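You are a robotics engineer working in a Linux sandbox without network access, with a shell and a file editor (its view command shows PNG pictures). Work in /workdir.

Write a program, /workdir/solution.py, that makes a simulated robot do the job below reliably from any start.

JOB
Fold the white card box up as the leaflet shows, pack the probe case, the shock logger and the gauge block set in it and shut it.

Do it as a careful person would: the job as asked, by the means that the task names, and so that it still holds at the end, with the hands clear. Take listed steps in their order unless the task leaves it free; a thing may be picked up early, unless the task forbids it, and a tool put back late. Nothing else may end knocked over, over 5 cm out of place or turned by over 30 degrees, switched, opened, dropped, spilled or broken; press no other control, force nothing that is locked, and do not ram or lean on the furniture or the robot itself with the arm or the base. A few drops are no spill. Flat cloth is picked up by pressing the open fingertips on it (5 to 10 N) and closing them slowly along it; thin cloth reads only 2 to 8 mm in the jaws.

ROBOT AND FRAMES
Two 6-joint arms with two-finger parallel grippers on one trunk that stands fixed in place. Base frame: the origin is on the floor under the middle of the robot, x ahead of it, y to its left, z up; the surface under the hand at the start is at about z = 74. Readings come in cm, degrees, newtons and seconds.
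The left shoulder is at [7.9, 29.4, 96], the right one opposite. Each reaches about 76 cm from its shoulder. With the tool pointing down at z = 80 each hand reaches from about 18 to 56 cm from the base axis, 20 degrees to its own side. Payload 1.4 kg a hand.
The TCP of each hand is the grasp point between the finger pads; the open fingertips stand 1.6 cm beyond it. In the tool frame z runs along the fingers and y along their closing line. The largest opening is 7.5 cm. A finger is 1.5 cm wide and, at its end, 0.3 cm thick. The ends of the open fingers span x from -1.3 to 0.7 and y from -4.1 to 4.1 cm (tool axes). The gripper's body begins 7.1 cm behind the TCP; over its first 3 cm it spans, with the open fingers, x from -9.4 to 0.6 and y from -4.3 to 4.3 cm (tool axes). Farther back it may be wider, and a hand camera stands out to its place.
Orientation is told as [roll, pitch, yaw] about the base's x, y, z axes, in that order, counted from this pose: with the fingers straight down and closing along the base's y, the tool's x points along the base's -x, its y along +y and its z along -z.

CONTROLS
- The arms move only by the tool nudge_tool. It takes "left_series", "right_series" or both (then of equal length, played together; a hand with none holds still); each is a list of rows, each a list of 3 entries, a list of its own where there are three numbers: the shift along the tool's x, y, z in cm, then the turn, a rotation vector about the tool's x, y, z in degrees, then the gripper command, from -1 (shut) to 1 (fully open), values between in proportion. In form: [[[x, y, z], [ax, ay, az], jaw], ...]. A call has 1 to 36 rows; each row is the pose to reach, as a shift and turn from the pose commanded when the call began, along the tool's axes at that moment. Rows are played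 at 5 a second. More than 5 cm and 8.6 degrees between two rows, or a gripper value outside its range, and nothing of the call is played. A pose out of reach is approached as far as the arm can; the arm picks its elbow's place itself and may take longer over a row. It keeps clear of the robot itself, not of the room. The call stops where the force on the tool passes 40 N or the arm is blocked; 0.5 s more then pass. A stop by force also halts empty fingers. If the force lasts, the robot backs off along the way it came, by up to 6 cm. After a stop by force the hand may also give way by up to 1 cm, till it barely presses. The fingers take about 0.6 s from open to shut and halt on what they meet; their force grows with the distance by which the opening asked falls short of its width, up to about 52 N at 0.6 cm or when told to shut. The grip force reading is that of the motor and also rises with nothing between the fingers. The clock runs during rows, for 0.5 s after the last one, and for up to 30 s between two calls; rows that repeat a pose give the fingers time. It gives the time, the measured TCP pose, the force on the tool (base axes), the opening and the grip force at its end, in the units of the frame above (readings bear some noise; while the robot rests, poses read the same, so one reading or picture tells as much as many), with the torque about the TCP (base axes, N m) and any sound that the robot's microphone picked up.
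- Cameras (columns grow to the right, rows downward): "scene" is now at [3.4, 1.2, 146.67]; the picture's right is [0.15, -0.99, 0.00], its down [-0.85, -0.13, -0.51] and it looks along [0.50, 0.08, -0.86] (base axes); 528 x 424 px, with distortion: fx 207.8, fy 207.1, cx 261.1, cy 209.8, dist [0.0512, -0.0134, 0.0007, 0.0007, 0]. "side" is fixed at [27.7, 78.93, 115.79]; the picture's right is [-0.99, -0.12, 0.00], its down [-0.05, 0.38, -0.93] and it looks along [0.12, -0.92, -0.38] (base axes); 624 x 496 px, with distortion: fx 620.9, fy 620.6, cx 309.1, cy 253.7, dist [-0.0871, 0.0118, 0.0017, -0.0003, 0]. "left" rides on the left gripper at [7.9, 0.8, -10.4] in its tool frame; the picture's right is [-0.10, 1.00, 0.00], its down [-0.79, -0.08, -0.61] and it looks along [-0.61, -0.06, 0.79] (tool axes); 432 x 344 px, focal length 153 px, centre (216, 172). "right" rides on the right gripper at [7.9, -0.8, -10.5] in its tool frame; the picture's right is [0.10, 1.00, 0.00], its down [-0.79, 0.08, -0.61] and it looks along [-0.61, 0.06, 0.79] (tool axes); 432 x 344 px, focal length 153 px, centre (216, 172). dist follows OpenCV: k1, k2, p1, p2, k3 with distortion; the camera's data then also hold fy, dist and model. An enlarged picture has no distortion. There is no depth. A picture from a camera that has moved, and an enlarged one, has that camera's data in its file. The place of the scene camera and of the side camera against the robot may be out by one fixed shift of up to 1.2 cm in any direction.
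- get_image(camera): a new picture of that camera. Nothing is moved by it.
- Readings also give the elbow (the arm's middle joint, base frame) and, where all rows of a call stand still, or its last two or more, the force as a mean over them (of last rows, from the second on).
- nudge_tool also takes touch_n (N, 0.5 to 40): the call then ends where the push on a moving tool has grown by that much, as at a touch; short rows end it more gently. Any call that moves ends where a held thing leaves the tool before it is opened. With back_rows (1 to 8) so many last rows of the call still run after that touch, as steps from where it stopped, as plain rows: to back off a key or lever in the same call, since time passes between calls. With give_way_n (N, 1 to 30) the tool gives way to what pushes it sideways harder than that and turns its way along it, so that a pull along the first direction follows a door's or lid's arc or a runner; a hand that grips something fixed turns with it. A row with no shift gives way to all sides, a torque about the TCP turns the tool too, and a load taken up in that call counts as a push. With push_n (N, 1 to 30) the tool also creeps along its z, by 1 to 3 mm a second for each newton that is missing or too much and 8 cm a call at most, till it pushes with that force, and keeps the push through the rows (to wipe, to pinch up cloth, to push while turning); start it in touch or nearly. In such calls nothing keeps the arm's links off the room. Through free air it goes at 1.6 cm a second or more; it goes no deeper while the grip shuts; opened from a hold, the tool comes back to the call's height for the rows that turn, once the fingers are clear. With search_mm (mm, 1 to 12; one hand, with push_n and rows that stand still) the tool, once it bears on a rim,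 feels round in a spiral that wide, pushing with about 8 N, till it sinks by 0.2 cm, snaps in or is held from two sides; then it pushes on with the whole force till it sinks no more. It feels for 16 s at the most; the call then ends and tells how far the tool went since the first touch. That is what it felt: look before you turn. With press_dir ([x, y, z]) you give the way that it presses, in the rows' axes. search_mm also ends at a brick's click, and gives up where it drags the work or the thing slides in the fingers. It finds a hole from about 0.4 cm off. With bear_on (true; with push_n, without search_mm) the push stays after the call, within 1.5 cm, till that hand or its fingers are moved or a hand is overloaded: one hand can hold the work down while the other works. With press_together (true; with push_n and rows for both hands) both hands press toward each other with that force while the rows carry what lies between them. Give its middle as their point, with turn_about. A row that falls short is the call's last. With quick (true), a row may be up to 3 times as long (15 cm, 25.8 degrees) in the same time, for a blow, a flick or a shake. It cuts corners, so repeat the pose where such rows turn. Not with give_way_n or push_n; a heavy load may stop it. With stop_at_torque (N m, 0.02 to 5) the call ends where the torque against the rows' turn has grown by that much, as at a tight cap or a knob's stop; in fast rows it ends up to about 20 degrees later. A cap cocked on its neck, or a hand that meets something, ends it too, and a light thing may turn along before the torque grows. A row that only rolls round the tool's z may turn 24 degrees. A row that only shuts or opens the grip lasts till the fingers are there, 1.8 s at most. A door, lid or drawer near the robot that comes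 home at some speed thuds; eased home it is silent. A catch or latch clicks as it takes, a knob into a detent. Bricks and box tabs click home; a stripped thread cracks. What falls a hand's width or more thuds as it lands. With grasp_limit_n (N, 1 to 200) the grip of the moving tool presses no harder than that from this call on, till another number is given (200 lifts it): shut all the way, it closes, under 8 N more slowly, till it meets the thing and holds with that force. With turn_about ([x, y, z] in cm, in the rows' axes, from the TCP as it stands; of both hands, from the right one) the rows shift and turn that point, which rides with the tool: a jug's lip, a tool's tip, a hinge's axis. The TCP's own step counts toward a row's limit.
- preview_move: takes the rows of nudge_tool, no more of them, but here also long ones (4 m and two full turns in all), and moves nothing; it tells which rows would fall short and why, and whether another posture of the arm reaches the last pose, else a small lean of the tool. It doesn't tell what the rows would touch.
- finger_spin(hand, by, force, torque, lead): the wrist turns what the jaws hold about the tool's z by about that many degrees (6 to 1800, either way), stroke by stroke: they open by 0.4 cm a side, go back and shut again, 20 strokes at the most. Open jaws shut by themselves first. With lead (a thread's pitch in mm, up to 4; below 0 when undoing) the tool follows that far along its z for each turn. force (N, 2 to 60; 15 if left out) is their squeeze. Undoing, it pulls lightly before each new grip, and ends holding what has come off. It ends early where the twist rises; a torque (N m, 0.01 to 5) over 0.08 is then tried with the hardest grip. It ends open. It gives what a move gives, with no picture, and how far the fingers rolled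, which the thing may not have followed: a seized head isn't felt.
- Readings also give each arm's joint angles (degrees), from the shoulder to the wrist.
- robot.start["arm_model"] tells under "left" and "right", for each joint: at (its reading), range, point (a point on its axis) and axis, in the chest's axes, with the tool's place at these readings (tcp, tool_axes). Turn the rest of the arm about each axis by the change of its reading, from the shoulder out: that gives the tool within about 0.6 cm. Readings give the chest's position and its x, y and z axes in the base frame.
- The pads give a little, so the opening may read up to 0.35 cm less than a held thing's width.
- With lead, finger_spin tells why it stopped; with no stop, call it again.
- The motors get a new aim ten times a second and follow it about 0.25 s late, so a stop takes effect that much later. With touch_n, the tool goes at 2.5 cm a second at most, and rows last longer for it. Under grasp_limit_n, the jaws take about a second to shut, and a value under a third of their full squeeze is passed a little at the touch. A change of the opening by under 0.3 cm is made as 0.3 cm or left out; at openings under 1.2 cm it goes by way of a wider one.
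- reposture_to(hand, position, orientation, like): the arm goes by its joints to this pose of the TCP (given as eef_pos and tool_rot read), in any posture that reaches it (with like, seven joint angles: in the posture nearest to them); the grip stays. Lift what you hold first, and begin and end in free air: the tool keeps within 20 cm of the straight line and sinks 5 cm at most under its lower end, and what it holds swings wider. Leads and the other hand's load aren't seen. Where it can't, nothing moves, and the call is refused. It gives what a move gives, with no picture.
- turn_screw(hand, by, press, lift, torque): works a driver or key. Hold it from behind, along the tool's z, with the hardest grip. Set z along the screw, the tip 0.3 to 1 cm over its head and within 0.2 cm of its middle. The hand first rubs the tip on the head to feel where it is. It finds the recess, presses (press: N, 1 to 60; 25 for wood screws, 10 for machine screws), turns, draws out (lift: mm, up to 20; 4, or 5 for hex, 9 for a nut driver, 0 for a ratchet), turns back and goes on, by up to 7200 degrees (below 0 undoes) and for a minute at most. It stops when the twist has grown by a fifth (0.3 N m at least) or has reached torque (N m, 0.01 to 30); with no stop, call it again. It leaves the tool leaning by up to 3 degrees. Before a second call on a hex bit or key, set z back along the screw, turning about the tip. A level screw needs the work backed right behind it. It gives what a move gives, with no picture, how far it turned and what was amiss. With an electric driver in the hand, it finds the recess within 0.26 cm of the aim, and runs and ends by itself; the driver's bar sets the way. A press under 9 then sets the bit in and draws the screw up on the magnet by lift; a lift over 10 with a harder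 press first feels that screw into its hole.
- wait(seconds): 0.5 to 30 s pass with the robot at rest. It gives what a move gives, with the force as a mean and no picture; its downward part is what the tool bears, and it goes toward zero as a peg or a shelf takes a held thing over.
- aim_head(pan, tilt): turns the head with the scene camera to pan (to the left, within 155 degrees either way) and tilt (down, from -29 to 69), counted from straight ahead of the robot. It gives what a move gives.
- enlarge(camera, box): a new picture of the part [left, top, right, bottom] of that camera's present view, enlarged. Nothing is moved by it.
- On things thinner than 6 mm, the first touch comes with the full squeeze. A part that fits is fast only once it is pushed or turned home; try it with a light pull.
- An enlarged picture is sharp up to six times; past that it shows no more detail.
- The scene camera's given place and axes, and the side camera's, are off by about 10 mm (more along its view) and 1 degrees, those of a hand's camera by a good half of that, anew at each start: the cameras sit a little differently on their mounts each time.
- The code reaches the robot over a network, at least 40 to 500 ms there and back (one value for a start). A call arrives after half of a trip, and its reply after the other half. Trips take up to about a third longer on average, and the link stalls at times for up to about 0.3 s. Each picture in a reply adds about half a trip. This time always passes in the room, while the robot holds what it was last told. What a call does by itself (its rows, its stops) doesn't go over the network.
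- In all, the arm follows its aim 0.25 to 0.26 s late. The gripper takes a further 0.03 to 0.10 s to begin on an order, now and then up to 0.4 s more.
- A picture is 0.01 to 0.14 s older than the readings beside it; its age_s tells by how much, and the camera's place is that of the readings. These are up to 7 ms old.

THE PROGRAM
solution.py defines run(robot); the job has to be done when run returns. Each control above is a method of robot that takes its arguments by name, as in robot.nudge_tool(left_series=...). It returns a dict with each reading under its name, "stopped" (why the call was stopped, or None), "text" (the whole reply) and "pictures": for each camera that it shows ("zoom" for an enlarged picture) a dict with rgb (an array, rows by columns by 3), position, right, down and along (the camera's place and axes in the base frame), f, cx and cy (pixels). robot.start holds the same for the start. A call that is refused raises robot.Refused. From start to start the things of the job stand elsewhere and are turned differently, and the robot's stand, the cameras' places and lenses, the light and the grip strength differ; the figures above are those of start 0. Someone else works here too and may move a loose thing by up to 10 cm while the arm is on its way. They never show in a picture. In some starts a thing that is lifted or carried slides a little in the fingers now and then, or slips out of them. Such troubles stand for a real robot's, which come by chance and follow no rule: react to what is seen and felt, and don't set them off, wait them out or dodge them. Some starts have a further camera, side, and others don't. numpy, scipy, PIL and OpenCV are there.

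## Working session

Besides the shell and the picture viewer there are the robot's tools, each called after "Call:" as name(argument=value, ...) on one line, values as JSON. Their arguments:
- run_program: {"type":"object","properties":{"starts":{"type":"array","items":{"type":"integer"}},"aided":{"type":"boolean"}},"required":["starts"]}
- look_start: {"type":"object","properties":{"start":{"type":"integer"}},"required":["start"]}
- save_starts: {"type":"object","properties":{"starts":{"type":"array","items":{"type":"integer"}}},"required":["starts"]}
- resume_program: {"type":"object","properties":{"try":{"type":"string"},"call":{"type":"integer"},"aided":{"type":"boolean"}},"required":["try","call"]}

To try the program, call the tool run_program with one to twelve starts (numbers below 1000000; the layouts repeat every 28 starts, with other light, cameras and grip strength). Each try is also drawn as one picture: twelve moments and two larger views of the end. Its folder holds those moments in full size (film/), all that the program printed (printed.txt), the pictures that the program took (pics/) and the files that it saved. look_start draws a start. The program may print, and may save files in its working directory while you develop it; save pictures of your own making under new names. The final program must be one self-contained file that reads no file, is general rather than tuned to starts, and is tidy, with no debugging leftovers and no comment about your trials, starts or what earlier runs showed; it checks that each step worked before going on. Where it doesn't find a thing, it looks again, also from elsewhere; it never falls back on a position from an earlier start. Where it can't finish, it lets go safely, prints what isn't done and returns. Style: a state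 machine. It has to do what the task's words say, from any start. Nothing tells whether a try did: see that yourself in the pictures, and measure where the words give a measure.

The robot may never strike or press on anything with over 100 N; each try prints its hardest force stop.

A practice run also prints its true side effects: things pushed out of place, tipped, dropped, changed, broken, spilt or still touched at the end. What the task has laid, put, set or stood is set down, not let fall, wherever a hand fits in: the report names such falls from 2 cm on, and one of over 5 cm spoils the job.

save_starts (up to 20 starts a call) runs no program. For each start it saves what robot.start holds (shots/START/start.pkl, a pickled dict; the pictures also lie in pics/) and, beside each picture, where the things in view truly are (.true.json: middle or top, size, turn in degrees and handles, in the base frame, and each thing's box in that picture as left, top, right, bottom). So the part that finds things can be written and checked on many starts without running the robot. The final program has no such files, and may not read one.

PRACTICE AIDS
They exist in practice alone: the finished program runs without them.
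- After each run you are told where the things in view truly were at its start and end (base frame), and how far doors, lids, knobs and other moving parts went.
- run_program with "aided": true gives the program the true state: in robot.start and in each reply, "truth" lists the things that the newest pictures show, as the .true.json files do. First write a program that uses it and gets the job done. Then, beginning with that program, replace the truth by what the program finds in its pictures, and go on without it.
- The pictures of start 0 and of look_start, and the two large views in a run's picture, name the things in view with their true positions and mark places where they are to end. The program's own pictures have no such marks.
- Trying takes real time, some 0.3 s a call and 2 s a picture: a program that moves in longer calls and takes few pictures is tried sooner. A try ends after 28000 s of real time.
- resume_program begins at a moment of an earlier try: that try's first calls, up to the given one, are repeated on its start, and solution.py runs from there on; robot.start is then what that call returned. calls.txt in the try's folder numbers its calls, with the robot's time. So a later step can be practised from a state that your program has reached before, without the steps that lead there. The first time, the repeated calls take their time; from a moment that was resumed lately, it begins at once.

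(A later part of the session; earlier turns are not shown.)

```bash
cd /workdir && cat src/a_geom.py src/b_blank.py src/c_vision.py
```

```text
import copy
import itertools
import re

import cv2
import numpy as np
from scipy.optimize import least_squares
from scipy.spatial import ConvexHull
from scipy.spatial.transform import Rotation

UP = np.array([0.0, 0.0, 1.0])
TOOL_DOWN = np.diag([-1.0, 1.0, -1.0])
TABLE = 74.0
TIP = np.array([0.0, 0.0, 1.6])
OPEN = 7.5


class Trouble(Exception):
    """A step did not work."""


# ---------------------------------------------------------------- geometry

def vec(*values):
    return np.array(values, float)


def unit(v):
    v = np.asarray(v, float)
    return v / np.linalg.norm(v)


def sind(a):
    return np.sin(np.radians(a))


def cosd(a):
    return np.cos(np.radians(a))


def wrap(a):
    return (a + 180.0) % 360.0 - 180.0


def rot(axis, degrees):
    x, y, z = unit(axis)
    k = np.array([[0, -z, y], [z, 0, -x], [-y, x, 0]])
    return np.eye(3) + sind(degrees) * k + (1 - cosd(degrees)) * k @ k


def rotvec(matrix):
    return Rotation.from_matrix(matrix).as_rotvec(degrees=True)


def rigid(turn=None, shift=(0, 0, 0)):
    pose = np.eye(4)
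    if turn is not None:
        pose[:3, :3] = turn
    pose[:3, 3] = shift
    return pose


def turn_about(point, axis, degrees):
    turn = rot(axis, degrees)
    return rigid(turn, np.asarray(point, float) - turn @ point)


def inverse(pose):
    return rigid(pose[:3, :3].T, -pose[:3, :3].T @ pose[:3, 3])


def apply(pose, points):
    return np.asarray(points, float) @ pose[:3, :3].T + pose[:3, 3]


def planar(x, y, z, yaw):
    return rigid(rot(UP, yaw), (x, y, z))


def raised(pose, height):
    return rigid(None, height * UP) @ pose


def heading(azimuth):
    return vec(cosd(azimuth), sind(azimuth), 0)


def azimuth_of(way):
    return np.degrees(np.arctan2(way[1], way[0]))


def aim(tip, z, x, point=TIP):
    """Tool pose with `point` at `tip`, the fingers along z and the camera toward x."""
    z = unit(z)
    x = unit(np.asarray(x, float) - z * (z @ x))
    turn = np.array([x, np.cross(z, x), z]).T
    return rigid(turn, np.asarray(tip, float) - turn @ point)


def leaning(tip, azimuth, lean, camera):
    """Tool pose whose body leans toward `azimuth`, with its camera toward the azimuth `camera`."""
    turn = rot(heading(azimuth + 90), lean)
    return aim(tip, turn @ -UP, turn @ heading(camera))


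def blend(a, b, share):
    turn = Rotation.from_rotvec(share * rotvec(a[:3, :3].T @ b[:3, :3]), degrees=True)
    return rigid(a[:3, :3] @ turn.as_matrix(), a[:3, 3] + share * (b[:3, 3] - a[:3, 3]))


def gap(a, b):
    """Distance (cm) and angle (degrees) between two poses."""
    return np.linalg.norm(a[:3, 3] - b[:3, 3]), np.linalg.norm(rotvec(a[:3, :3].T @ b[:3, :3]))


def from_reading(position, rpy):
    return rigid(Rotation.from_euler("xyz", rpy, degrees=True).as_matrix() @ TOOL_DOWN, position)


class Chain:
    """Kinematics of one arm, from the model that the robot gives."""

    JOINTS = [0, 1, 3, 4, 5, 6]

    def __init__(self, model, chest):
        self.zero = np.array(model["at"])[self.JOINTS]
        self.limits = np.array(model["range"])[self.JOINTS]
        self.points = apply(chest, np.array(model["point"])[self.JOINTS])
        self.axes = np.array([chest[:3, :3] @ unit(model["axis"][j]) for j in self.JOINTS])
        u, _, v = np.linalg.svd(np.array(model["tool_axes"]).T)
        self.tool = chest @ rigid(u @ v, model["tcp"])

    def forward(self, q):
        """Tool pose, and a point and the direction of each joint's axis."""
        pose, points, axes = np.eye(4), [], []
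        for point, axis, angle in zip(self.points, self.axes, q - self.zero):
            points.append(apply(pose, point))
            axes.append(pose[:3, :3] @ axis)
            pose = pose @ turn_about(point, axis, angle)
        return pose @ self.tool, np.array(points), np.array(axes)

    def solve(self, goal, q, limited=True):
        """Joint angles for a tool pose, and by how much (cm) they miss it."""
        q = np.array(q, float)
        for _ in range(40):
            pose, points, axes = self.forward(q)
            error = np.r_[goal[:3, 3] - pose[:3, 3],
                          20 * np.radians(rotvec(goal[:3, :3] @ pose[:3, :3].T))]
            if error @ error < 1e-4:
                break
            jac = np.vstack([np.cross(axes, pose[:3, 3] - points).T, 20 * axes.T])
            step = np.degrees(jac.T @ np.linalg.solve(jac @ jac.T + 0.5 * np.eye(6), error))
            moved = q + step * min(1.0, 25 / np.abs(step).max())
            moved = np.clip(moved, *self.limits.T) if limited else moved
            if np.abs(moved - q).max() < 1e-3:
                break
            q = moved
        return q, np.linalg.norm(error)

    def posture(self, goal, q):
        """Like solve, but also tried from the middle of the wrist's range."""
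        found = self.solve(goal, q)
        if found[1] < 0.2:
            return found
        return min(found, self.solve(goal, np.r_[self.zero[:3], 45, 90, 0]), key=lambda result: result[1])

# ---------------------------------------------------------------- the card blank
# Box frame: origin under the floor's middle, x toward the front wall, z up.

CARD = 0.3
FLOOR_X, FLOOR_Y = 8.16, 9.15
WALL = 4.9
EAR_X = 7.82
TOP_X, INNER_X, INNER_END = 13.07, 13.76, 18.3
LID_X, FLAP_X, FLAP_END = -13.06, -28.35, -32.4
WING_Y, WING_END = 8.73, 12.8


def rectangle(x0, x1, y0, y1):
    return [(x0, y0), (x1, y0), (x1, y1), (x0, y1)]


def mirrored(half):
    return half + [(x, -y) for x, y in reversed(half)]


def blank_panels():
    """name: (parent, a point on its crease, the way it extends from there, convex outlines)."""
    tab = [(INNER_END - 0.1, 3.3), (18.6, 3.5), (18.6, 6.5), (INNER_END - 0.1, 6.7)]
    panels = {
        "floor": (None, (0, 0), (1, 0), [rectangle(-FLOOR_X, FLOOR_X, -FLOOR_Y, FLOOR_Y)]),
        "front": ("floor", (FLOOR_X, 0), (1, 0), [rectangle(FLOOR_X, TOP_X, -FLOOR_Y, FLOOR_Y)]),
        "top": ("front", (TOP_X, 0), (1, 0), [rectangle(TOP_X, INNER_X, -8.7, 8.7)]),
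        "inner": ("top", (INNER_X, 0), (1, 0),
                  [mirrored([(INNER_X, 8.7), (INNER_END, 8.5)]), tab, [(x, -y) for x, y in tab]]),
        "back": ("floor", (-FLOOR_X, 0), (-1, 0), [rectangle(LID_X, -FLOOR_X, -FLOOR_Y, FLOOR_Y)]),
        "lid": ("back", (LID_X, 0), (-1, 0), [rectangle(FLAP_X, LID_X, -WING_Y, WING_Y)]),
        "flap": ("lid", (FLAP_X, 0), (-1, 0), [mirrored([(FLAP_X, 8.15), (FLAP_END, 7.0)])]),
    }
    rim = FLOOR_Y + WALL
    sided = {
        "side": ("floor", (0, FLOOR_Y), (0, 1), rectangle(-EAR_X, EAR_X, FLOOR_Y, rim)),
        "front ear": ("side", (EAR_X, 0), (1, 0),
                      [(EAR_X, 9.38), (13.7, 9.38), (13.7, 12.72), (11.6, 13.82), (EAR_X, 13.82)]),
        "back ear": ("side", (-EAR_X, 0), (-1, 0),
                     [(-EAR_X, 9.38), (-13.38, 9.38), (-13.38, 12.78), (-11.35, 13.82), (-EAR_X, 13.82)]),
        "wing": ("lid", (0, WING_Y), (0, 1),
                 [(-13.6, WING_Y), (-13.82, 9.54), (-14.35, 10.36), (-15.25, 11.17), (-16.45, 11.99),
                  (-18.0, WING_END), (-26.0, WING_END), (-27.6, WING_Y)]),
    }
    for mark, s in (("+", 1), ("-", -1)):
        for name, (parent, (px, py), (dx, dy), outline) in sided.items():
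            parent += mark if parent == "side" else ""
            panels[name + mark] = (parent, (px, s * py), (dx, s * dy), [[(x, s * y) for x, y in outline]])
    return panels


PANELS = blank_panels()
HINGES = [name for name in PANELS if name != "floor"]
SLOTS = [rectangle(7.22, 7.68, 3.2, 6.8), rectangle(7.22, 7.68, -6.8, -3.2)]


def crease(name):
    """A point on a panel's crease and the axis about which it rises, on the flat blank."""
    _, (px, py), (dx, dy), _ = PANELS[name]
    return vec(px, py, CARD / 2), vec(dy, -dx, 0)


def lineage(name):
    return [] if name == "floor" else [name] + lineage(PANELS[name][0])


def riders(name):
    return [n for n in HINGES if name in lineage(n)]


def panel_poses(angles):
    """Where each panel of the flat blank has gone in the box frame, for these crease angles."""
    poses = {"floor": np.eye(4)}
    for name in HINGES:
        poses[name] = poses[PANELS[name][0]] @ turn_about(*crease(name), angles[name])
    return poses


class Piece:
    """A convex slab of a panel, as half spaces; its cut faces are dark, its creases white."""

    def __init__(self, panel, outline):
        corners = np.array(outline, float)
        following = np.roll(corners, -1, axis=0)
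        if np.sum(corners[:, 0] * following[:, 1] - corners[:, 1] * following[:, 0]) < 0:
            corners = corners[::-1]
            following = np.roll(corners, -1, axis=0)
        self.panel, self.corners, self.following = panel, corners, following
        along = following - corners
        outward = np.c_[along[:, 1], -along[:, 0]] / np.linalg.norm(along, axis=1)[:, None]
        self.normals = np.vstack([np.c_[outward, np.zeros(len(corners))], UP, -UP])
        self.offsets = np.r_[np.sum(outward * corners, axis=1), CARD, 0.0]
        joints = [n for n in HINGES if panel in (n, PANELS[n][0])]
        folded = [any(np.abs((np.array([a, b]) - PANELS[n][1]) @ PANELS[n][2]).max() < 0.02 for n in joints)
                  for a, b in zip(corners, following)]
        self.white = np.r_[folded, True, True].astype(bool)


PIECES = [Piece(name, outline) for name, (_, _, _, outlines) in PANELS.items() for outline in outlines]
SLOT_PIECES = [Piece("floor", outline) for outline in SLOTS]


def edge_samples(spacing):
    """Points along all outlines on the flat blank: panel, point, direction of the edge."""
    names, points, ways = [], [], []
    for piece in PIECES + SLOT_PIECES:
        for a, b in zip(piece.corners, piece.following):
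            count = int(np.linalg.norm(b - a) / spacing)
            for share in (np.arange(count) + 0.5) / max(count, 1):
                names.append(piece.panel)
                points.append(np.r_[a + share * (b - a), CARD])
                ways.append(np.r_[unit(b - a), 0.0])
    return np.array(names), np.array(points), np.array(ways)


# Tones as in View.tone, against white card that faces up.
WOOD_TONE, CUT_TONE = (-0.38, -0.8), (-0.8, -0.8)


def face_tones(piece, pose):
    """Faces darken as they turn from the lamps, and the outer ones take on the table's colour."""
    rise = piece.normals @ pose[2, :3]
    tones = np.c_[np.interp(rise, (-1, 0, 0.4, 0.85), (-1.2, -0.57, -0.42, 0)), np.interp(rise, (-1, 0, 0.8), (-0.8, -0.15, 0))]
    tones[-1] += np.interp(rise[-1], (-1, 0, 0.6), (0, 1, 0)) * vec(-0.25, -0.3)
    tones[~piece.white] = CUT_TONE
    return tones


def cast(poses, origin, rays):
    """Depth at which each ray meets the card (inf if it does not) and the tone to be seen there."""
    depth, tone = np.full(len(rays), np.inf), np.tile(np.float32(WOOD_TONE), (len(rays), 1))
    rays = rays.astype(np.float32)
    for piece in PIECES:
        pose = poses[piece.panel]
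        start = apply(inverse(pose), origin)
        slope = (piece.normals @ pose[:3, :3].T).astype(np.float32) @ rays.T
        slope[slope == 0] = 1e-9
        reach = (piece.offsets - piece.normals @ start).astype(np.float32)[:, None] / slope
        entering = np.where(slope < 0, reach, -np.inf)
        enter = entering.max(axis=0)
        hit = np.flatnonzero((enter < np.where(slope > 0, reach, np.inf).min(axis=0))
                             & (enter > 0) & (enter < depth))
        depth[hit] = enter[hit]
        tone[hit] = face_tones(piece, pose)[entering[:, hit].argmax(axis=0)]
        if piece.panel == "floor":
            spot = start + enter[hit, None] * (rays[hit] @ pose[:3, :3])
            for slot in SLOT_PIECES:
                tone[hit[np.all(spot @ slot.normals[:-2].T < slot.offsets[:-2], axis=1)]] = CUT_TONE
    return depth, tone

# ---------------------------------------------------------------- pictures

def camera_pose(picture):
    u, _, v = np.linalg.svd(np.array([picture["right"], picture["down"], picture["along"]]).T)
    return rigid(u @ v, picture["position"])


class View:
    """One pinhole picture. `tone` holds the logarithms of its brightness and its blueness."""

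    def __init__(self, picture):
        self.rgb = np.asarray(picture["rgb"]).astype(np.float32)
        self.f, self.centre = picture["f"], vec(picture["cx"], picture["cy"]) - 0.5
        self.reported = camera_pose(picture)
        smooth = cv2.GaussianBlur(self.rgb, (0, 0), 0.5)
        self.light = smooth.mean(axis=2)
        self.tone = np.dstack([np.log(self.light + 8), 2.5 * np.log((smooth[..., 2] + 8) / (smooth[..., 0] + 8))])
        self.usable = np.zeros(self.light.shape, np.uint8)
        self.usable[3:-3, 3:-3] = 1
        self.panels = list(PANELS)

    def project(self, camera, points):
        """Pixels and depths of points given in the frame that `camera` is given in."""
        local = (np.asarray(points, float) - camera[:3, 3]) @ camera[:3, :3]
        depth = np.maximum(local[..., 2], 1e-3)
        return self.centre + self.f * local[..., :2] / depth[..., None], local[..., 2]

    def rays(self, camera, pixels):
        flat = (np.asarray(pixels, float) - self.centre) / self.f
        return np.concatenate([flat, np.ones(flat.shape[:-1] + (1,))], axis=-1) @ camera[:3, :3].T

    def hide(self, camera, hull):
        """Mark the picture of a convex body as unusable."""
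        pixels, depth = self.project(camera, hull)
        if np.all(depth > 0.5):
            outline = cv2.convexHull(np.clip(pixels, -4000, 4000).round().astype(np.int32))
            cv2.fillConvexPoly(self.usable, outline, 0)
            cv2.polylines(self.usable, [outline], True, 0, 5)

    @staticmethod
    def sample(image, pixels):
        pixels = pixels.astype(np.float32)
        return cv2.remap(image, pixels[..., 0], pixels[..., 1], cv2.INTER_LINEAR, borderValue=0)


def hand_hulls(opening):
    """Convex bodies (tool frame) that cover the fingers and the gripper's body."""
    half = max(4.5, opening / 2 + 2.7)
    hulls = [np.array([(x, y, z) for x, z in ((-0.5, -5.6), (-9.6, -4.2), (-9.6, -9), (-1.5, -9))
                       for y in (-half, half)])]
    for s in (1, -1):
        sections = ((0.7, 1.7, 0.35), (-0.6, 1.7, 0.35), (0.7, -5.6, 2.5), (-9.4, -4.2, 1.0), (-6, -5.6, 2.5))
        hulls.append(np.array([(x, s * (opening / 2 + t), z) for x, z, thick in sections for t in (0, thick)]))
    return hulls


WRIST_HULLS = [np.array([(x, y, z) for x in xs for y in (-half, half) for z in zs])
               for xs, half, zs in (((-8, 0), 4, (-9, -24)), ((0, 10), 2, (-10.5, -14)))]


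class Edges:
    """The card's outlines as one picture should show them, matched across each edge."""

    STEP = 2 / 3
    HALF = 6
    SAMPLES = edge_samples(0.55)

    def __init__(self, view, camera, angles, reach, only):
        chosen = np.isin(self.SAMPLES[0], only)
        names, points, ways = (a[chosen] for a in self.SAMPLES)
        poses = panel_poses(angles)
        for name in set(names):
            own, pose = names == name, poses[name]
            points[own, 2] = CARD * (apply(inverse(pose), camera[:3, 3])[2] > CARD / 2)
            points[own], ways[own] = apply(pose, points[own]), ways[own] @ pose[:3, :3].T
        pixels, depth = view.project(camera, points)
        along = view.project(camera, points + 0.1 * ways)[0] - pixels
        length = np.linalg.norm(along, axis=1)
        normals = np.c_[along[:, 1], -along[:, 0]] / np.maximum(length, 1e-9)[:, None]
        across = self.STEP * np.arange(-self.HALF, self.HALF + 1) + 0.02
        strips = pixels[:, None] + across[:, None] * normals[:, None]
        keep = np.flatnonzero((depth > 2) & (length > 0.12) & view.sample(view.usable, strips).all(axis=1))
        met, tone = cast(poses, camera[:3, 3], view.rays(camera, strips[keep]).reshape(-1, 3))
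        met, tone = met.reshape(-1, len(across)), tone.reshape(-1, len(across), 2)
        contrast = np.linalg.norm(np.ptp(tone[:, self.HALF - 2:self.HALF + 3], axis=1), axis=1)
        seen = (met[:, self.HALF] > depth[keep] - 0.5) & (contrast > 0.25)
        keep, pattern = keep[seen], tone[seen]
        self.names, self.points, self.pixels = names[keep], points[keep], pixels[keep]
        self.normals, self.depth = normals[keep], depth[keep]
        plain = (pattern[..., 0].max(axis=1) < -0.2) & ~np.all(pattern == np.float32(CUT_TONE), axis=2).any(axis=1)
        self.weights = np.minimum(1.0, length[keep] * 4) * np.where(plain, 0.4, 1.0)
        self.reach = int(reach / self.STEP)
        self.scores = np.zeros((len(keep), 2 * self.reach + 1), np.float32)
        if len(keep):
            self.polarity = 2 * (pattern[:, :3, 0].mean(axis=1) - pattern[:, -3:, 0].mean(axis=1))
            self.match(view, cv2.GaussianBlur(pattern, (7, 1), 1.2, borderType=cv2.BORDER_REPLICATE))

    def match(self, view, pattern):
        """Score from 0 to 1 of each edge point for each shift along its normal."""
        across = self.STEP * np.arange(-self.HALF - self.reach, self.HALF + self.reach + 1)
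        strips = self.pixels[:, None] + across[:, None] * self.normals[:, None]
        along = self.normals[:, None, ::-1] * (1.5, -1.5)

        def windows(profiles):
            return np.lib.stride_tricks.sliding_window_view(profiles, pattern.shape[1], axis=1)

        tone = windows(sum(view.sample(view.tone, strips + k * along) for k in (-1, 0, 1)) / 3)
        pattern = pattern - pattern.mean(axis=1, keepdims=True)
        energy = np.sum(pattern ** 2, axis=1)[:, None] + 1e-6
        total = energy.sum(axis=2)
        response = np.einsum("nsck,nkc->nsc", tone, pattern)
        likeness = response / np.sqrt(energy * pattern.shape[1]) / (tone.std(axis=3) + 0.012)
        self.response = response.sum(axis=2) / total
        self.weights = self.weights * np.clip(total[:, 0] / 1.2, 0.2, 1)
        self.scores = (np.clip(np.sum(likeness * energy, axis=2) / total, 0, 1) ** 2
                       * np.clip((self.response - 0.15) / 0.3, 0, 1)
                       * windows(view.sample(view.usable, strips)).all(axis=2))

    def best(self, spread):
        """The likeliest shift (pixels) of each point within about `spread`, and its score."""
        shifts = self.STEP * np.arange(-self.reach, self.reach + 1)
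        rows = np.arange(len(self.scores))
        k = np.clip((self.scores * np.exp(-0.5 * (shifts / spread) ** 2)).argmax(axis=1), 2, len(shifts) - 3)
        k += np.argmax([self.response[rows, k + d] for d in (-1, 0, 1)], axis=0) - 1
        a, b, c = (self.response[rows, k + d] for d in (-1, 0, 1))
        fine = np.clip(0.5 * (c - a) / np.maximum(2 * b - a - c, 1e-6), -1, 1)
        return shifts[k] + self.STEP * fine, self.scores[rows, k]

    def agreement(self):
        """Score of each point where the model has it."""
        return self.scores[:, self.reach - 1:self.reach + 2].max(axis=1)


class Estimate:
    """Kalman estimate of the box's place, its crease angles and the errors of the arms' joints."""

    BOX = np.arange(3)
    ANGLE = {name: 3 + i for i, name in enumerate(HINGES)}
    ERROR = {"left": np.arange(17, 23), "right": np.arange(23, 29)}
    BLOOM = 29
    JOINT_ERROR = vec(0.7, 1.0, 1.0, 2.5, 2.5, 2.5)

    def __init__(self):
        self.mean = np.zeros(30)
        self.cov = np.diag(np.r_[[0.1] * 3, [0.3] * 14, self.JOINT_ERROR, self.JOINT_ERROR, 0.3] ** 2)
        self.slack = np.zeros(3)  # how far the box may have slid since it was last seen
        self.doubtful = set()  # creases that were worked on since then
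        self.random = np.random.default_rng(0)

    def box(self, mean=None):
        x, y, yaw = (self.mean if mean is None else mean)[self.BOX]
        return planar(x, y, TABLE, yaw)

    def angles(self, mean=None):
        return {name: (self.mean if mean is None else mean)[i] for name, i in self.ANGLE.items()}

    def loosen(self, indices, spread):
        self.cov[indices, indices] += np.square(spread)

    def expect(self, name, angle, spread):
        i = self.ANGLE[name]
        self.mean[i], self.cov[i, :], self.cov[:, i] = angle, 0, 0
        self.cov[i, i] = spread ** 2
        self.doubtful.discard(name)

    def trusted(self):
        return [name for name in PANELS if not self.doubtful.intersection(lineage(name))]

    def edges(self, view, mean, reach, only=None):
        camera = view.locate(mean[self.ERROR[view.source]])[0]
        return Edges(view, inverse(self.box(mean)) @ camera, self.angles(mean), reach, only or view.panels)

    def jacobian(self, view, mean, edges):
        """Pixels that each edge point moves along its normal for a unit of each unknown."""
        camera, twists = view.locate(mean[self.ERROR[view.source]])
        box, degree = self.box(mean), np.pi / 180
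        points = apply(box, edges.points)
        flat = (edges.pixels - view.centre) / view.f
        pull = np.c_[edges.normals, -np.sum(edges.normals * flat, axis=1)] @ camera[:3, :3].T
        pull *= (view.f / edges.depth)[:, None]
        wrench = np.c_[pull, np.cross(points, pull)]
        jac = np.zeros((len(points), len(mean)))
        jac[:, :2] = pull[:, :2]
        jac[:, 2] = wrench @ twist(box[:3, 3], UP) * degree
        poses = panel_poses(self.angles(mean))
        for name, i in self.ANGLE.items():
            point, axis = crease(name)
            pose = box @ poses[name]
            rides = np.isin(edges.names, riders(name))
            jac[rides, i] = wrench[rides] @ twist(apply(pose, point), pose[:3, :3] @ axis) * degree
        jac[:, self.ERROR[view.source]] = -wrench @ twists.T
        jac[:, self.BLOOM] = edges.polarity
        return jac

    def search(self, view, mean, cov, reach=24):
        """Coarse fit: draw states from the prior and keep narrowing on those that score best."""
        edges = self.edges(view, mean, reach)
        if len(edges.names) < 20:
            return mean
        values, vectors = np.linalg.eigh(cov)
        root = vectors * np.sqrt(np.maximum(values, 0))
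        jac = self.jacobian(view, mean, edges) @ root / edges.STEP
        _, strength, ways = np.linalg.svd(jac, full_matrices=False)
        ways = ways[strength > 0.7 * np.sqrt(len(jac))]
        if not len(ways):
            return mean
        jac, rows = (jac @ ways.T).astype(np.float32), np.arange(len(jac))
        centre, shape = np.zeros(len(ways)), np.eye(len(ways))
        for blur in (5.0, 4.0, 3.0, 2.0, 1.5):
            scores = cv2.GaussianBlur(edges.scores, (31, 1), blur, borderType=cv2.BORDER_CONSTANT)
            scores[:, [0, -1]] = 0
            draws = centre + self.random.standard_normal((800, len(ways))) @ shape.T
            index = np.clip(draws.astype(np.float32) @ jac.T + edges.reach + 0.5, 0, 2 * edges.reach)
            total = scores[rows, index.astype(int)] @ edges.weights - 0.25 * np.sum(draws ** 2, axis=1)
            elite = draws[np.argsort(-total)[:30]]
            centre = elite.mean(axis=0)
            shape = np.linalg.cholesky(0.9 * np.cov(elite.T).reshape(shape.shape) + 0.1 * shape @ shape.T)
        return mean + root @ ways.T @ centre

    def refine(self, view, mean, prior, cov, spreads=(6.0, 3.0, 1.5, 1.0)):
        """Robust least squares from `mean` on. Gives the state, its covariance and the last edges."""
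        information = np.linalg.inv(cov)
        for spread in spreads:
            edges = self.edges(view, mean, 2 * spread + 2)
            if len(edges.names) < 20:
                return prior, cov, edges
            jac = self.jacobian(view, mean, edges)
            shifts, scores = edges.best(spread * 1.5)
            step = np.zeros(len(mean))
            for _ in range(5):
                weights = 0.5 * edges.weights * scores / (1 + ((shifts - jac @ step) / (0.6 * spread)) ** 2) ** 2
                normal = information + jac.T @ (weights[:, None] * jac)
                step = np.linalg.solve(normal, jac.T @ (weights * shifts) + information @ (prior - mean))
            mean = mean + step
        return mean, np.linalg.inv(normal), edges

    def scan(self, view, mean, unknown):
        """The angles of some creases, out of those to be tried, at which their panels match the picture best."""
        def score(angles):
            trial = mean.copy()
            trial[[self.ANGLE[name] for name in unknown]] = angles
            edges = self.edges(view, trial, 2, [panel for name in unknown for panel in riders(name)])
            return np.sum(edges.weights * (edges.agreement() - 0.3))

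        return dict(zip(unknown, max(itertools.product(*unknown.values()), key=score)))

    def widened(self, factor):
        cov = self.cov.copy()
        cov[self.BOX, self.BOX] += (factor * self.slack) ** 2
        return cov

    def place(self, view):
        """Fit the view's panels; where the box may have slid, try other places until one fits."""
        around = [(np.cos(a), np.sin(a)) for a in np.arange(8) * np.pi / 4]
        offsets = [(0, 0)] + [(r * x, r * y) for r in (2.5, 5.0) for x, y in around if self.slack[0] > 0.4]
        best = (-np.inf, 0.0, self.mean)
        for offset in offsets:
            mean = self.mean.copy()
            mean[:2] += self.slack[:2] * offset
            mean, _, edges = self.refine(view, self.search(view, mean, self.widened(1)), self.mean, self.widened(3))
            share, amount = merit(edges)
            if share * amount > best[0]:
                best = (share * amount, share, mean)
            if best[1] > 0.8 and best[0] > 50:
                break
        return best[2]

    def fit(self, view, unknown):
        """The merit of a fit to a picture, the new estimate that it gives, and how far that is from this one."""
        new = copy.deepcopy(self)
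        new.doubtful |= set(unknown)
        view.panels = new.trusted()
        mean = new.place(view)
        for name, angle in new.scan(view, mean, unknown).items() if unknown else ():
            new.expect(name, angle, 6.0)
            mean[self.ANGLE[name]] = angle
        view.panels = new.trusted()
        prior, own = new.widened(3), np.r_[self.BOX, self.ERROR[view.source]]
        new.mean, new.cov, edges = new.refine(view, mean, new.mean, prior, (4.0, 2.5, 1.5, 1.0) if unknown else (1.5, 1.0))
        new.slack = np.zeros(3)
        step = (new.mean - self.mean)[own]
        return merit(edges)[0], new, step @ np.linalg.solve(prior[np.ix_(own, own)], step)

    def updated(self, view, unknown):
        """The merit and the new estimate for a picture, if need be of a blank that was moved."""
        share, new, surprise = self.fit(view, unknown)
        if (share < 0.82 or surprise > 10) and self.slack[0] < 1.5:
            loose = copy.copy(self)
            loose.slack = vec(1.5, 1.5, 4)
            moved = loose.fit(view, unknown)
            if moved[0] > max(0.65, share + (0.08 if surprise < 10 else -0.02)):
                return moved[:2]
        return share, new


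def twist(point, axis):
    """Motion of a unit turn (one radian) about an axis through a point."""
    return np.r_[np.cross(point, axis), axis]


def merit(edges):
    """Share of the expected edges that the picture bears out, and their amount."""
    found = np.sum(edges.weights * (edges.agreement() > 0.35))
    return found / (np.sum(edges.weights) + 5.0), found


def finger_apex(opening, s):
    """The corner of a fingertip (tool frame) that stands out in the hand's own camera."""
    return vec(0.5, s * (opening / 2 + 0.12), 1.6)


def find_apex(view, mount, opening, s):
    """Pixel of the end of one dark finger against a lighter ground, or None."""
    apex = finger_apex(opening, s)
    (guess, behind), depth = view.project(mount, [apex, apex + vec(-0.5, s * 0.12, -1.0)])
    forward = unit(guess - behind)
    scale = view.f / depth[0]
    a, b = np.meshgrid(np.arange(-1.3, 1.3, 0.02), np.arange(-1.6, 1.4, 0.02))
    pixels = guess + scale * (b[..., None] * forward + a[..., None] * vec(forward[1], -forward[0]))
    patch = view.sample(view.light, pixels)
    dark, ground = np.percentile(patch[:25], 10), np.percentile(patch[-50:], 30)
    if ground < 1.6 * dark + 10:
        return None
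    _, labels = cv2.connectedComponents((patch < (dark + ground) / 2 + 3).astype(np.uint8))
    sizes = np.bincount(labels[:10].ravel(), minlength=2)
    rows, columns = np.nonzero(labels == 1 + sizes[1:].argmax())
    if len(rows) < 300 or rows.max() > len(patch) - 5:
        return None
    end = rows >= rows.max() - 6
    return pixels[rows.max(), int(round(columns[end].mean()))]


def mount_shift(sightings):
    """Shift of a hand camera in the tool frame that brings the fingertips to where they are seen."""
    rows, sides = [], []
    for view, mount, apex, pixel in sightings:
        ray = unit(view.rays(mount, pixel))
        rows.append(np.eye(3) - np.outer(ray, ray))
        sides.append(rows[-1] @ (apex - mount[:3, 3]))
    rows, sides = np.vstack(rows + [0.05 * np.eye(3)]), np.concatenate(sides + [np.zeros(3)])
    shift = np.linalg.lstsq(rows, sides, rcond=None)[0]
    return shift, np.abs(rows @ shift - sides)[:-3].max()
```

```bash
cd /workdir && cat src/c_world.py src/d_rig.py
```

```text
# ---------------------------------------------------------------- the table from above

GOODS = {"gauge block set": (7.0, 4.6, 1.9), "shock logger": (7.5, 4.2, 2.0), "probe case": (11.5, 3.4, 2.0)}


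def goods_masks(rgb):
    """Where a picture shows the colour of each of the goods, once its colour cast is taken out."""
    pixels = rgb[::3, ::3].reshape(-1, 3) + 1
    pixels = pixels[(pixels.min(axis=1) > 90) & (pixels.max(axis=1) < 250)]
    white = np.ones(3, np.float32)
    if len(pixels) > 100:
        warmth = np.log(pixels[:, 0] / pixels[:, 2])
        grey = pixels[np.abs(warmth - np.percentile(warmth[warmth > -0.2], 15)) < 0.06]
        white = np.median(grey / grey[:, 1:2], axis=0).astype(np.float32)
    hue, saturation, value = cv2.split(cv2.cvtColor(cv2.GaussianBlur(rgb, (0, 0), 0.6) / white, cv2.COLOR_RGB2HSV))
    strong = saturation * value > 16
    return {"gauge block set": strong & (np.abs(wrap(hue + 2)) < 14) & (saturation > 0.22),
            "shock logger": strong & (hue > 41) & (hue < 75) & (saturation > 0.22),
            "probe case": strong & (np.abs(hue - 220) < 22) & (saturation > 0.22)}


def disc(cells):
    return cv2.getStructuringElement(cv2.MORPH_ELLIPSE, (2 * cells + 1, 2 * cells + 1))


def depth_in(mask):
    return np.minimum(cv2.distanceTransform(mask.astype(np.uint8), cv2.DIST_L2, 5), 100)


def slab_corners(angles):
    """The corners of each convex piece of the card, in the box frame."""
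    poses = panel_poses(angles)
    return [apply(poses[piece.panel], np.c_[piece.corners, np.full(len(piece.corners), CARD)]) for piece in PIECES]


class Plan:
    """A picture of the head camera redrawn on a grid of the table's plane, and sorted into wood and pale."""

    CELL = 0.4
    ORIGIN = vec(4.0, -76.0)
    SHAPE = (210, 340)

    def __init__(self, view):
        camera = view.reported
        self.view, self.eye = view, camera[:3, 3]
        self.offset = np.zeros(2)
        grid = self.ORIGIN + self.CELL * np.stack(np.indices(self.SHAPE), axis=-1)
        pixels = view.project(camera, np.dstack([grid, np.full(self.SHAPE, TABLE)]))[0]
        self.rgb = view.sample(cv2.GaussianBlur(view.rgb, (0, 0), 0.8), pixels)
        self.seen = view.sample(view.usable, pixels) > 0
        r, g, b = self.rgb.transpose(2, 0, 1)
        warmth, hue = np.log((r + 3) / (b + 3)), (g - b) / np.maximum(r - b, 1)
        sample = self.seen & (np.abs(grid - (42, -15)) < (16, 40)).all(axis=2) & (r > 60)
        if sample.sum() < 500:
            raise Trouble("the table is not in view")
        sample &= warmth > np.percentile(warmth[sample], 85) - 0.15
        typical, bright = np.median(warmth[sample]), np.median(r[sample])
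        self.wood = self.seen & (np.abs(warmth - typical - 0.06) < 0.24) & (hue > 0.3) & (r > 0.42 * bright)
        self.pale = self.seen & (warmth < typical - 0.2) & (warmth > typical - 0.7) & (r > 0.7 * bright)

    def cells(self, points):
        return (np.asarray(points)[..., :2] - self.ORIGIN) / self.CELL

    def shadow(self, box, angles):
        """Outlines (in cells) on the table's plane of what the card hides from the camera."""
        outlines = []
        for corners in slab_corners(angles):
            ray = apply(box, corners) - self.eye
            outlines.append(self.cells(self.eye + ray * (TABLE - self.eye[2]) / ray[:, 2:]))
        return outlines

    @staticmethod
    def draw(outlines, shape):
        image = np.zeros(shape, np.uint8)
        for outline in outlines:
            cv2.fillConvexPoly(image, np.round(16 * outline[:, ::-1]).astype(np.int32), 1, shift=4)
        return image

    def find(self, angles, near):
        """A score up to 1, and the place (x, y, yaw) not too far from `near` at which the blank's outline has it."""
        half, best = 100, (-np.inf, None)
        evidence = np.pad(np.float32(0.5 * (self.pale * 1.0 + self.seen) - 1.5 * self.wood), half)
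        close = np.linalg.norm(np.stack(np.indices(self.SHAPE), axis=-1) - self.cells(near), axis=2) < 26 / self.CELL
        for yaw in np.arange(20.0, 161.0, 3.0):
            box = planar(near[0], near[1], TABLE, yaw)
            inside = self.draw([cells - self.cells(near) + half for cells in self.shadow(box, angles)],
                               (2 * half + 1,) * 2)
            ring = cv2.dilate(inside, disc(4)) - inside
            pattern = (0.5 * inside / inside.sum() - 0.5 * ring / ring.sum()).astype(np.float32)
            _, score, _, (j, i) = cv2.minMaxLoc(close * cv2.matchTemplate(evidence, pattern, cv2.TM_CCORR))
            if score > best[0]:
                best = (score, np.r_[self.ORIGIN + self.CELL * vec(i, j), yaw])
        return best

    def chart(self, box, angles):
        """Measure for each cell how far it is from the tray, from other things and from the table's edge."""
        card = cv2.dilate(self.draw(self.shadow(box, angles), self.SHAPE), disc(2)) > 0
        wood = cv2.morphologyEx(self.wood.astype(np.uint8), cv2.MORPH_OPEN, disc(2))
        _, labels, stats, _ = cv2.connectedComponentsWithStats(wood | card)
        own = wood & (labels == 1 + stats[1:, cv2.CC_STAT_AREA].argmax())
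        top = cv2.fillConvexPoly(np.zeros(self.SHAPE, np.uint8), cv2.convexHull(cv2.findNonZero(own)), 1)
        things = cv2.erode(top, disc(3)) & ~self.wood & ~card & self.seen
        things = cv2.morphologyEx(things, cv2.MORPH_OPEN, disc(2))
        _, labels = cv2.connectedComponents(things)
        coloured = np.any(list(goods_masks(self.rgb).values()), axis=0) & (things > 0)
        tray = np.isin(labels, np.flatnonzero(np.bincount(labels[coloured], minlength=1) > 40)).astype(np.uint8)
        if tray.any():
            corners = cv2.boxPoints(cv2.minAreaRect(cv2.findNonZero(tray)))
            cv2.fillConvexPoly(tray, corners.round().astype(np.int32), 1)
        self.maps = {name: self.CELL * (depth_in(free) - depth_in(~free))
                     for name, free in (("tray", tray == 0), ("tall", (things == 0) | (tray > 0)), ("edge", top > 0))}

    def clearance(self, name, points):
        cells = self.cells(points[..., :2] + self.offset).round().astype(int)
        cells = np.clip(cells, 0, np.array(self.SHAPE) - 1)
        return self.maps[name][cells[..., 0], cells[..., 1]]

    def goods(self):
        """The places of those of the goods that the picture shows."""
        places = {name: sight_goods(self.view, self.view.reported, name) for name in GOODS}
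        return {name: place - (*self.offset, 0) for name, place in places.items() if place is not None}


def sight_goods(view, camera, name):
    """Place (x, y, azimuth) of one of the goods lying flat, from the outline of its colour; or None."""
    mask = cv2.morphologyEx(goods_masks(view.rgb)[name].astype(np.uint8) & view.usable, cv2.MORPH_CLOSE, disc(3))
    count, labels, stats, _ = cv2.connectedComponentsWithStats(cv2.morphologyEx(mask, cv2.MORPH_OPEN, disc(1)))
    size = np.array(GOODS[name])
    corners = (np.array(list(np.ndindex(2, 2, 2))) - (0.5, 0.5, 0)) * size
    ways = np.array([heading(azimuth)[:2] for azimuth in range(0, 360, 10)])
    free = cv2.erode(view.usable, disc(3))
    for label in 1 + np.argsort(-stats[1:, cv2.CC_STAT_AREA])[:3]:
        hull = cv2.convexHull(cv2.findNonZero((labels == label).astype(np.uint8)))[:, 0]
        rays = view.rays(camera, hull)
        if rays[:, 2].max() > -0.1:
            continue
        top = camera[:3, 3] + rays * (TABLE + CARD + size[2] - camera[2, 3]) / rays[:, 2:]
        centre, sides, turn = cv2.minAreaRect(top[:, :2].astype(np.float32))
        farthest = hull[(hull @ ways.T).argmax(axis=0)]
        open_ways = free[farthest[:, 1], farthest[:, 0]] > 0
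        scale = view.f / np.linalg.norm(top.mean(axis=0) - camera[:3, 3])

        def misfit(place):
            pixels = view.project(camera, apply(planar(place[0], place[1], TABLE + CARD, place[2]), corners))[0]
            beyond = ((pixels @ ways.T).max(axis=0) - np.sum(farthest * ways, axis=1) - 0.5) / scale
            return np.where(open_ways, beyond, np.minimum(beyond, 0))

        fit = least_squares(misfit, [*centre, turn + 90 * (sides[1] > sides[0])], loss="soft_l1", f_scale=0.15)
        if open_ways.mean() > 0.4 and np.abs(fit.fun).mean() < 0.45:
            return fit.x
    return None


# ---------------------------------------------------------------- the robot

HANDS = ("left", "right")
OTHER = {"left": "right", "right": "left"}
PARKED = {"left": (22, 46, 100), "right": (18, -54, 100)}
GIVE = vec(0.75, 0.75, 0.72, 4.0, 4.0, 4.0)  # degrees that each soft joint yields to 1 N m


class Arm:
    """What is known of one arm: its kinematics, its last command and its camera's mount."""

    def __init__(self, name, start):
        self.name = name
        chest = rigid(np.array(start["chest axes"]).T, start["chest position"])
        self.chain = Chain(start["arm_model"][name], chest)
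        self.note(start)
        self.mount, self.mount_shift = inverse(self.pose) @ camera_pose(start["pictures"][name]), np.zeros(3)
        self.calibrated = False
        self.command, self.asked, self.load = self.pose, self.opening, np.zeros(3)
        self.seen_at = self.q

    def note(self, reply):
        self.pose = from_reading(reply[self.name + "_eef_pos"], reply[self.name + "_tool_rot"])
        rough = np.array(reply[self.name + "_joint angles"])[Chain.JOINTS]
        self.q = self.chain.solve(self.pose, rough, limited=False)[0]
        self.opening = reply[self.name + "_gripper_width"]
        self.grip = reply[self.name + "_finger_force"]
        self.force = np.array(reply.get(self.name + "_mean force", reply[self.name + "_wrist_force"]))

    def gave_up(self):
        """Whether a hand that should press hard does not: the robot drops its commands after an overload."""
        return self.load @ self.load > 100 and -self.force @ self.load < 0.25 * self.load @ self.load


class Rig:
    """Moves the hands in the box's frame and keeps the estimate up to date from their cameras."""

    FOUND = 0.4  # least merit of a picture that counts

    def __init__(self, robot):
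        self.robot = robot
        self.arms = {hand: Arm(hand, robot.start) for hand in HANDS}
        self.estimate = Estimate()
        self.plan = None
        self.clicks = 0
        self.pans = itertools.cycle((-5, -12, 2))

    def call(self, control, **arguments):
        try:
            reply = getattr(self.robot, control)(**arguments)
        except self.robot.Refused as refusal:
            raise Trouble("the robot refused: %s" % refusal) from refusal
        if "left_eef_pos" in reply:
            for arm in self.arms.values():
                arm.note(reply)
        self.clicks += sum(sounds.count("click") for sounds in re.findall(r"heard:(.*)", reply["text"]))
        return reply

    def wait(self, seconds):
        self.call("wait", seconds=seconds)

    def box(self):
        return self.estimate.box()

    def angle(self, name):
        return self.estimate.angles()[name]

    def error(self, hand):
        return self.estimate.mean[Estimate.ERROR[hand]]

    def tool(self, hand):
        """True pose of a tool in the base frame."""
        arm = self.arms[hand]
        return arm.chain.forward(arm.q + self.error(hand))[0]

    def local(self, hand):
        return inverse(self.box()) @ self.tool(hand)

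    def bearing(self, hand, point):
        """Azimuth and distance from a point to an arm's base, in the box frame."""
        way = apply(inverse(self.box()), self.arms[hand].chain.points[0]) - point
        return azimuth_of(way), np.hypot(way[0], way[1])

    # -- seeing

    def hand_view(self, hand, picture):
        arm, other, view = self.arms[hand], self.arms[OTHER[hand]], View(picture)
        view.source = hand
        view.mount = rigid(None, arm.mount_shift) @ arm.mount
        arm.pose = view.reported @ inverse(arm.mount)
        arm.q = arm.chain.solve(arm.pose, arm.q, limited=False)[0]
        view.camera = self.tool(hand) @ view.mount
        for hull in hand_hulls(arm.opening):
            view.hide(view.mount, hull)
        for hull in hand_hulls(other.opening) + WRIST_HULLS:
            view.hide(view.camera, apply(self.tool(other.name), hull))
        q = arm.q

        def locate(error):
            tool, points, axes = arm.chain.forward(q + error)
            return tool @ view.mount, np.radians([twist(p, a) for p, a in zip(points, axes)])

        view.locate = locate
        return view

    def picture(self, hand):
        return self.hand_view(hand, self.call("get_image", camera=hand)["pictures"][hand])

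    def overview(self):
        """The whole work place through the head camera, with both arms out of the way; each time from another angle."""
        self.park(*HANDS)
        self.call("aim_head", pan=next(self.pans), tilt=58)
        view = View(self.call("get_image", camera="scene")["pictures"]["scene"])
        pixels = view.project(view.reported, [(x, y, TABLE) for x in (18, 72) for y in (-58, 42)])[0]
        pixels = np.clip(pixels, 0, view.light.shape[::-1]).astype(int)
        box = [*pixels.min(axis=0).tolist(), *pixels.max(axis=0).tolist()]
        return View(self.call("enlarge", camera="scene", box=box)["pictures"]["zoom"])

    def calibrate(self, hand):
        """Try to find where a hand's camera sits, from the fingertips in its own picture."""
        arm, sightings = self.arms[hand], []
        view = self.hand_view(hand, self.call("enlarge", camera=hand, box=[136, 96, 296, 224])["pictures"]["zoom"])
        for s in (1, -1):
            pixel = find_apex(view, view.mount, arm.opening, s)
            if pixel is None:
                return
            sightings.append((view, view.mount, finger_apex(arm.opening, s), pixel))
        shift, misfit = mount_shift(sightings)
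        if misfit < 0.08:
            arm.mount_shift, arm.calibrated = shift, True

    def fresh_view(self, hand):
        """A new picture; the errors of the joints may have changed with the way that they went since the last."""
        arm, view = self.arms[hand], self.picture(hand)
        travel = np.abs(arm.q - arm.seen_at).max()
        self.estimate.loosen(Estimate.ERROR[hand], Estimate.JOINT_ERROR * min(0.3, 0.08 + travel / 200))
        arm.seen_at = arm.q
        goods = np.any(list(goods_masks(view.rgb).values()), axis=0).astype(np.uint8)
        view.usable &= 1 - cv2.dilate(cv2.morphologyEx(goods, cv2.MORPH_OPEN, disc(2)), disc(2))
        return view

    def glance(self, hand, unknown=None):
        """Fit the blank to a new picture and give the merit. `unknown` has the angles to try for some creases.

        A picture that disagrees with the readings is taken again, as the arm may still have been swinging."""
        for last in (False, True):
            share, estimate = self.estimate.updated(self.fresh_view(hand), unknown or {})
            arm = self.arms[hand]
            seen = arm.chain.forward(arm.q + estimate.mean[Estimate.ERROR[hand]])[0]
            if last or share > 0.6 and gap(seen, self.tool(hand))[1] < 1.2:
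                break
            self.wait(0.5)
        if share > self.FOUND:
            self.estimate = estimate
        return share

    def look(self, hand, unknown=None):
        """Like glance, but the blank has to be found."""
        if self.glance(hand, unknown) <= self.FOUND:
            raise Trouble("the box is not where it was")

    def tell(self, hand, names, shapes):
        """Take up that one of several rough sets of crease angles which a new picture bears out; in doubt the first."""
        self.wait(0.5)
        view, fits = self.fresh_view(hand), []
        for shape in shapes:
            estimate = copy.deepcopy(self.estimate)
            for name, angle in zip(names, shape):
                estimate.expect(name, angle, 7)
            fits.append(estimate.updated(view, {}))
        share, estimate = max(fits, key=lambda fit: fit[0] + 0.1 * (fit is fits[0]))
        DBG("tell %s" % np.round([fit[0] for fit in fits], 2))
        if share <= self.FOUND:
            raise Trouble("the box is not where it was")
        self.estimate = estimate

    def doubt(self, *names):
        self.estimate.doubtful.update(names)

    def doubts(self, name):
        return name in self.estimate.doubtful

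    def disturb(self, shift, turn):
        """The box may have slid by about so much, and what stands of it may have given a little."""
        self.estimate.slack = np.hypot(self.estimate.slack, [shift, shift, turn])
        self.estimate.loosen([i for name, i in Estimate.ANGLE.items() if abs(self.angle(name)) > 5], 1.5)

    # -- moving

    def order(self, hand, pose, force=None, point=TIP):
        """The pose to command for a true pose (base frame) at which `point` pushes with `force`.

        At the end of its reach the hand leans a little."""
        arm, tip = self.arms[hand], apply(pose, TIP)
        for lean in (0, 4, -4, 8, -8, 14, -14):
            q, miss = arm.chain.posture(turn_about(tip, np.cross(UP, arm.chain.points[0] - tip), lean) @ pose, arm.q)
            if miss < 0.5:
                break
        else:
            raise Trouble("the %s hand cannot reach %s" % (hand, tip.round()))
        pose, points, axes = arm.chain.forward(q)
        if force is not None:
            q = q + GIVE * (np.cross(axes, apply(pose, point) - points) @ force) / 100
        return arm.chain.forward(np.clip(q - self.error(hand), *arm.chain.limits.T))[0]

    def arguments(self, rows):
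        """Rows of (commanded pose, opening) as the robot takes them."""
        def row(step, opening):
            return [step[:3, 3].tolist(), rotvec(step[:3, :3]).tolist(), float(np.clip(2 * opening / OPEN - 1, -1, 1))]

        return {hand + "_series": [row(inverse(self.arms[hand].command) @ pose, opening) for pose, opening in series[:36]]
                for hand, series in rows.items()}

    def allows(self, rows):
        """Whether the robot expects to get through these rows."""
        return "hand would fall short" not in self.call("preview_move", **self.arguments(rows))["text"]

    def play(self, rows, carrying=False, **options):
        """Play rows of (commanded pose, opening) for one or both hands. True if all were reached.

        A stop also takes the push from a hand that holds the work, so that is taken up again. So are
        the rows, if it was only card that slipped from between the fingers."""
        idle, whole = [hand for hand in HANDS if hand not in rows], True
        for _ in range(12):
            count = max(len(series) for series in rows.values())
            rows = {hand: series + series[-1:] * (count - len(series)) for hand, series in rows.items()}
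            reply = self.call("nudge_tool", **self.arguments(rows), **options)
            halt = re.search(r"stopped in row (\d+)", reply["text"])
            done = int(halt.group(1)) if halt else min(count, 36)
            for hand, series in rows.items():
                self.arms[hand].command, self.arms[hand].asked = series[min(done, count) - 1]
            wanted = {hand: [(arm.command, arm.asked)] for hand, arm in self.arms.items()}
            fell_short = [hand for hand in HANDS if hand + " hand out of reach" in reply["text"]]
            dropped = HANDS if reply["stopped"] or any(self.arms[hand].gave_up() for hand in idle) else fell_short
            for hand in dropped:
                self.arms[hand].command = self.arms[hand].pose
            if dropped and (fell_short or carrying or "left the tool" not in reply["text"]):
                if not (whole and set(idle) & set(dropped)):
                    return False
                rows, whole = {hand: self.rows(hand, wanted[hand], 4.0) for hand in idle}, False
            elif dropped:
                rows = {hand: self.rows(hand, wanted[hand] + rows.get(hand, [])[done:], 4.0) for hand in HANDS}
            elif done < count:
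                rows = {hand: series[done:] for hand, series in rows.items()}
            else:
                return whole
        return False

    def rows(self, hand, waypoints, step):
        """Short rows along straight lines through (commanded pose, opening) waypoints."""
        arm, series = self.arms[hand], []
        last, width = arm.command, arm.asked
        for pose, opening in waypoints:
            opening = width if opening is None else opening
            distance, angle = gap(last, pose)
            count = int(max(1, np.ceil(distance / step), np.ceil(angle / min(8.0, 4 * step))))
            series += [(blend(last, pose, k / count), width + (opening - width) * k / count)
                       for k in range(1, count + 1)]
            last, width = pose, opening
        return series

    def move(self, hand, stops, step=3.0, **options):
        """Move through stops of (true pose in the box frame, opening[, force, point that pushes])."""
        return self.move_both({hand: stops}, step, **options)

    def move_both(self, stops, step=3.0, **options):
        box, rows = self.box(), {}
        for hand, series in stops.items():
            waypoints = [(self.order(hand, box @ pose, *([box[:3, :3] @ load[0], *load[1:]] if load else [])), opening)
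                         for pose, opening, *load in series]
            rows[hand] = self.rows(hand, waypoints, step)
            self.arms[hand].load = box[:3, :3] @ series[-1][2] if series[-1][2:] else np.zeros(3)
        return self.play(rows, **options)

    def journey(self, hand, goal, opening, height, aside=(0, 0, 0)):
        """Rows up to a height, across and down to a pose (base frame), the wrist turning as its joints can."""
        arm, goal = self.arms[hand], self.order(hand, goal)
        arm.load = np.zeros(3)
        if gap(arm.command, arm.pose)[0] > 1.5:
            self.trim(hand)
        start, end = (raised(pose, max(0.0, TABLE + height - apply(pose, TIP)[2]))
                      for pose in (rigid(None, aside) @ arm.pose, goal))
        if gap(start, end)[0] < 6 and gap(start, end)[1] < 30:
            return self.eased(hand, self.rows(hand, [(goal, opening)], 3.0))
        first = arm.chain.posture(start, arm.q)[0]
        last = arm.chain.posture(end, first)[0]
        waypoints = []
        for share in np.linspace(0, 1, 2 + int(np.abs(last - first).max() / 25)):
            q = first + share * (last - first)
            pose = rigid(arm.chain.forward(q)[0][:3, :3], start[:3, 3] + share * (end - start)[:3, 3])
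            q = np.clip(arm.chain.solve(pose, q)[0], *(arm.chain.limits + (2, -2)).T)
            waypoints.append((arm.chain.forward(q)[0], opening if share else None))
        return self.eased(hand, self.rows(hand, waypoints + [(goal, opening)], 4.0))

    def eased(self, hand, rows):
        """The same rows with a gentle end, so that the arm does not swing."""
        before, (goal, opening) = rows[-2][0] if rows[1:] else self.arms[hand].command, rows[-1]
        return rows[:-1] + [(blend(before, goal, share), opening) for share in (0.55, 0.85, 1)]

    def travel(self, hand, pose, opening, height=11.0):
        """Go through free air to a pose in the box frame, and come to rest there."""
        for _ in range(2):
            if self.play({hand: self.journey(hand, self.box() @ pose, opening, height)}, grasp_limit_n=200):
                return self.trim(hand)
        raise Trouble("the %s hand was held up on its way" % hand)

    def park(self, *hands):
        """Take lifted hands away from each other and out to their sides."""
        goals = {hand: aim(PARKED[hand], -UP, (-1, 0, 0)) for hand in hands}
        rows = {hand: self.journey(hand, goal, OPEN, 13.0, (0, 7 * np.sign(goal[1, 3]), 0))
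                for hand, goal in goals.items() if gap(self.tool(hand), goal)[0] > 4}
        if rows and not self.play(rows, grasp_limit_n=200):
            raise Trouble("a hand was held up on its way back")

    def let_go(self, hand, opening=None, height=8.0):
        """Take the load off a hand, open it and lift it."""
        pose, opening = self.local(hand), opening or self.arms[hand].opening
        self.move(hand, [(pose, opening)] * 3 + [(raised(pose, height), opening)], 2.0, grasp_limit_n=200)

    def trim(self, hand):
        """In free air the arm rests close to its command: take that for the command."""
        arm = self.arms[hand]
        for last in (False, True):
            lag = arm.chain.solve(arm.command, arm.q, limited=False)[0] - arm.q
            if last or np.abs(lag).max() < 0.6:
                break
            DBG("lag %s" % lag.round(1), False)
            self.wait(0.5)
        arm.command = arm.chain.forward(arm.q + np.clip(lag, -0.2, 0.2))[0]

    def reaches(self, hand, poses, margin=4.0):
        """Whether an arm can take these poses (base frame) with its joints off their ends."""
        chain, q = self.arms[hand].chain, self.arms[hand].q
        for pose in poses:
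            q, miss = chain.posture(pose, q)
            if miss > 0.2 or np.abs(q[:, None] - chain.limits).min() < margin or q[2] < 20:
                return False
        return True
```

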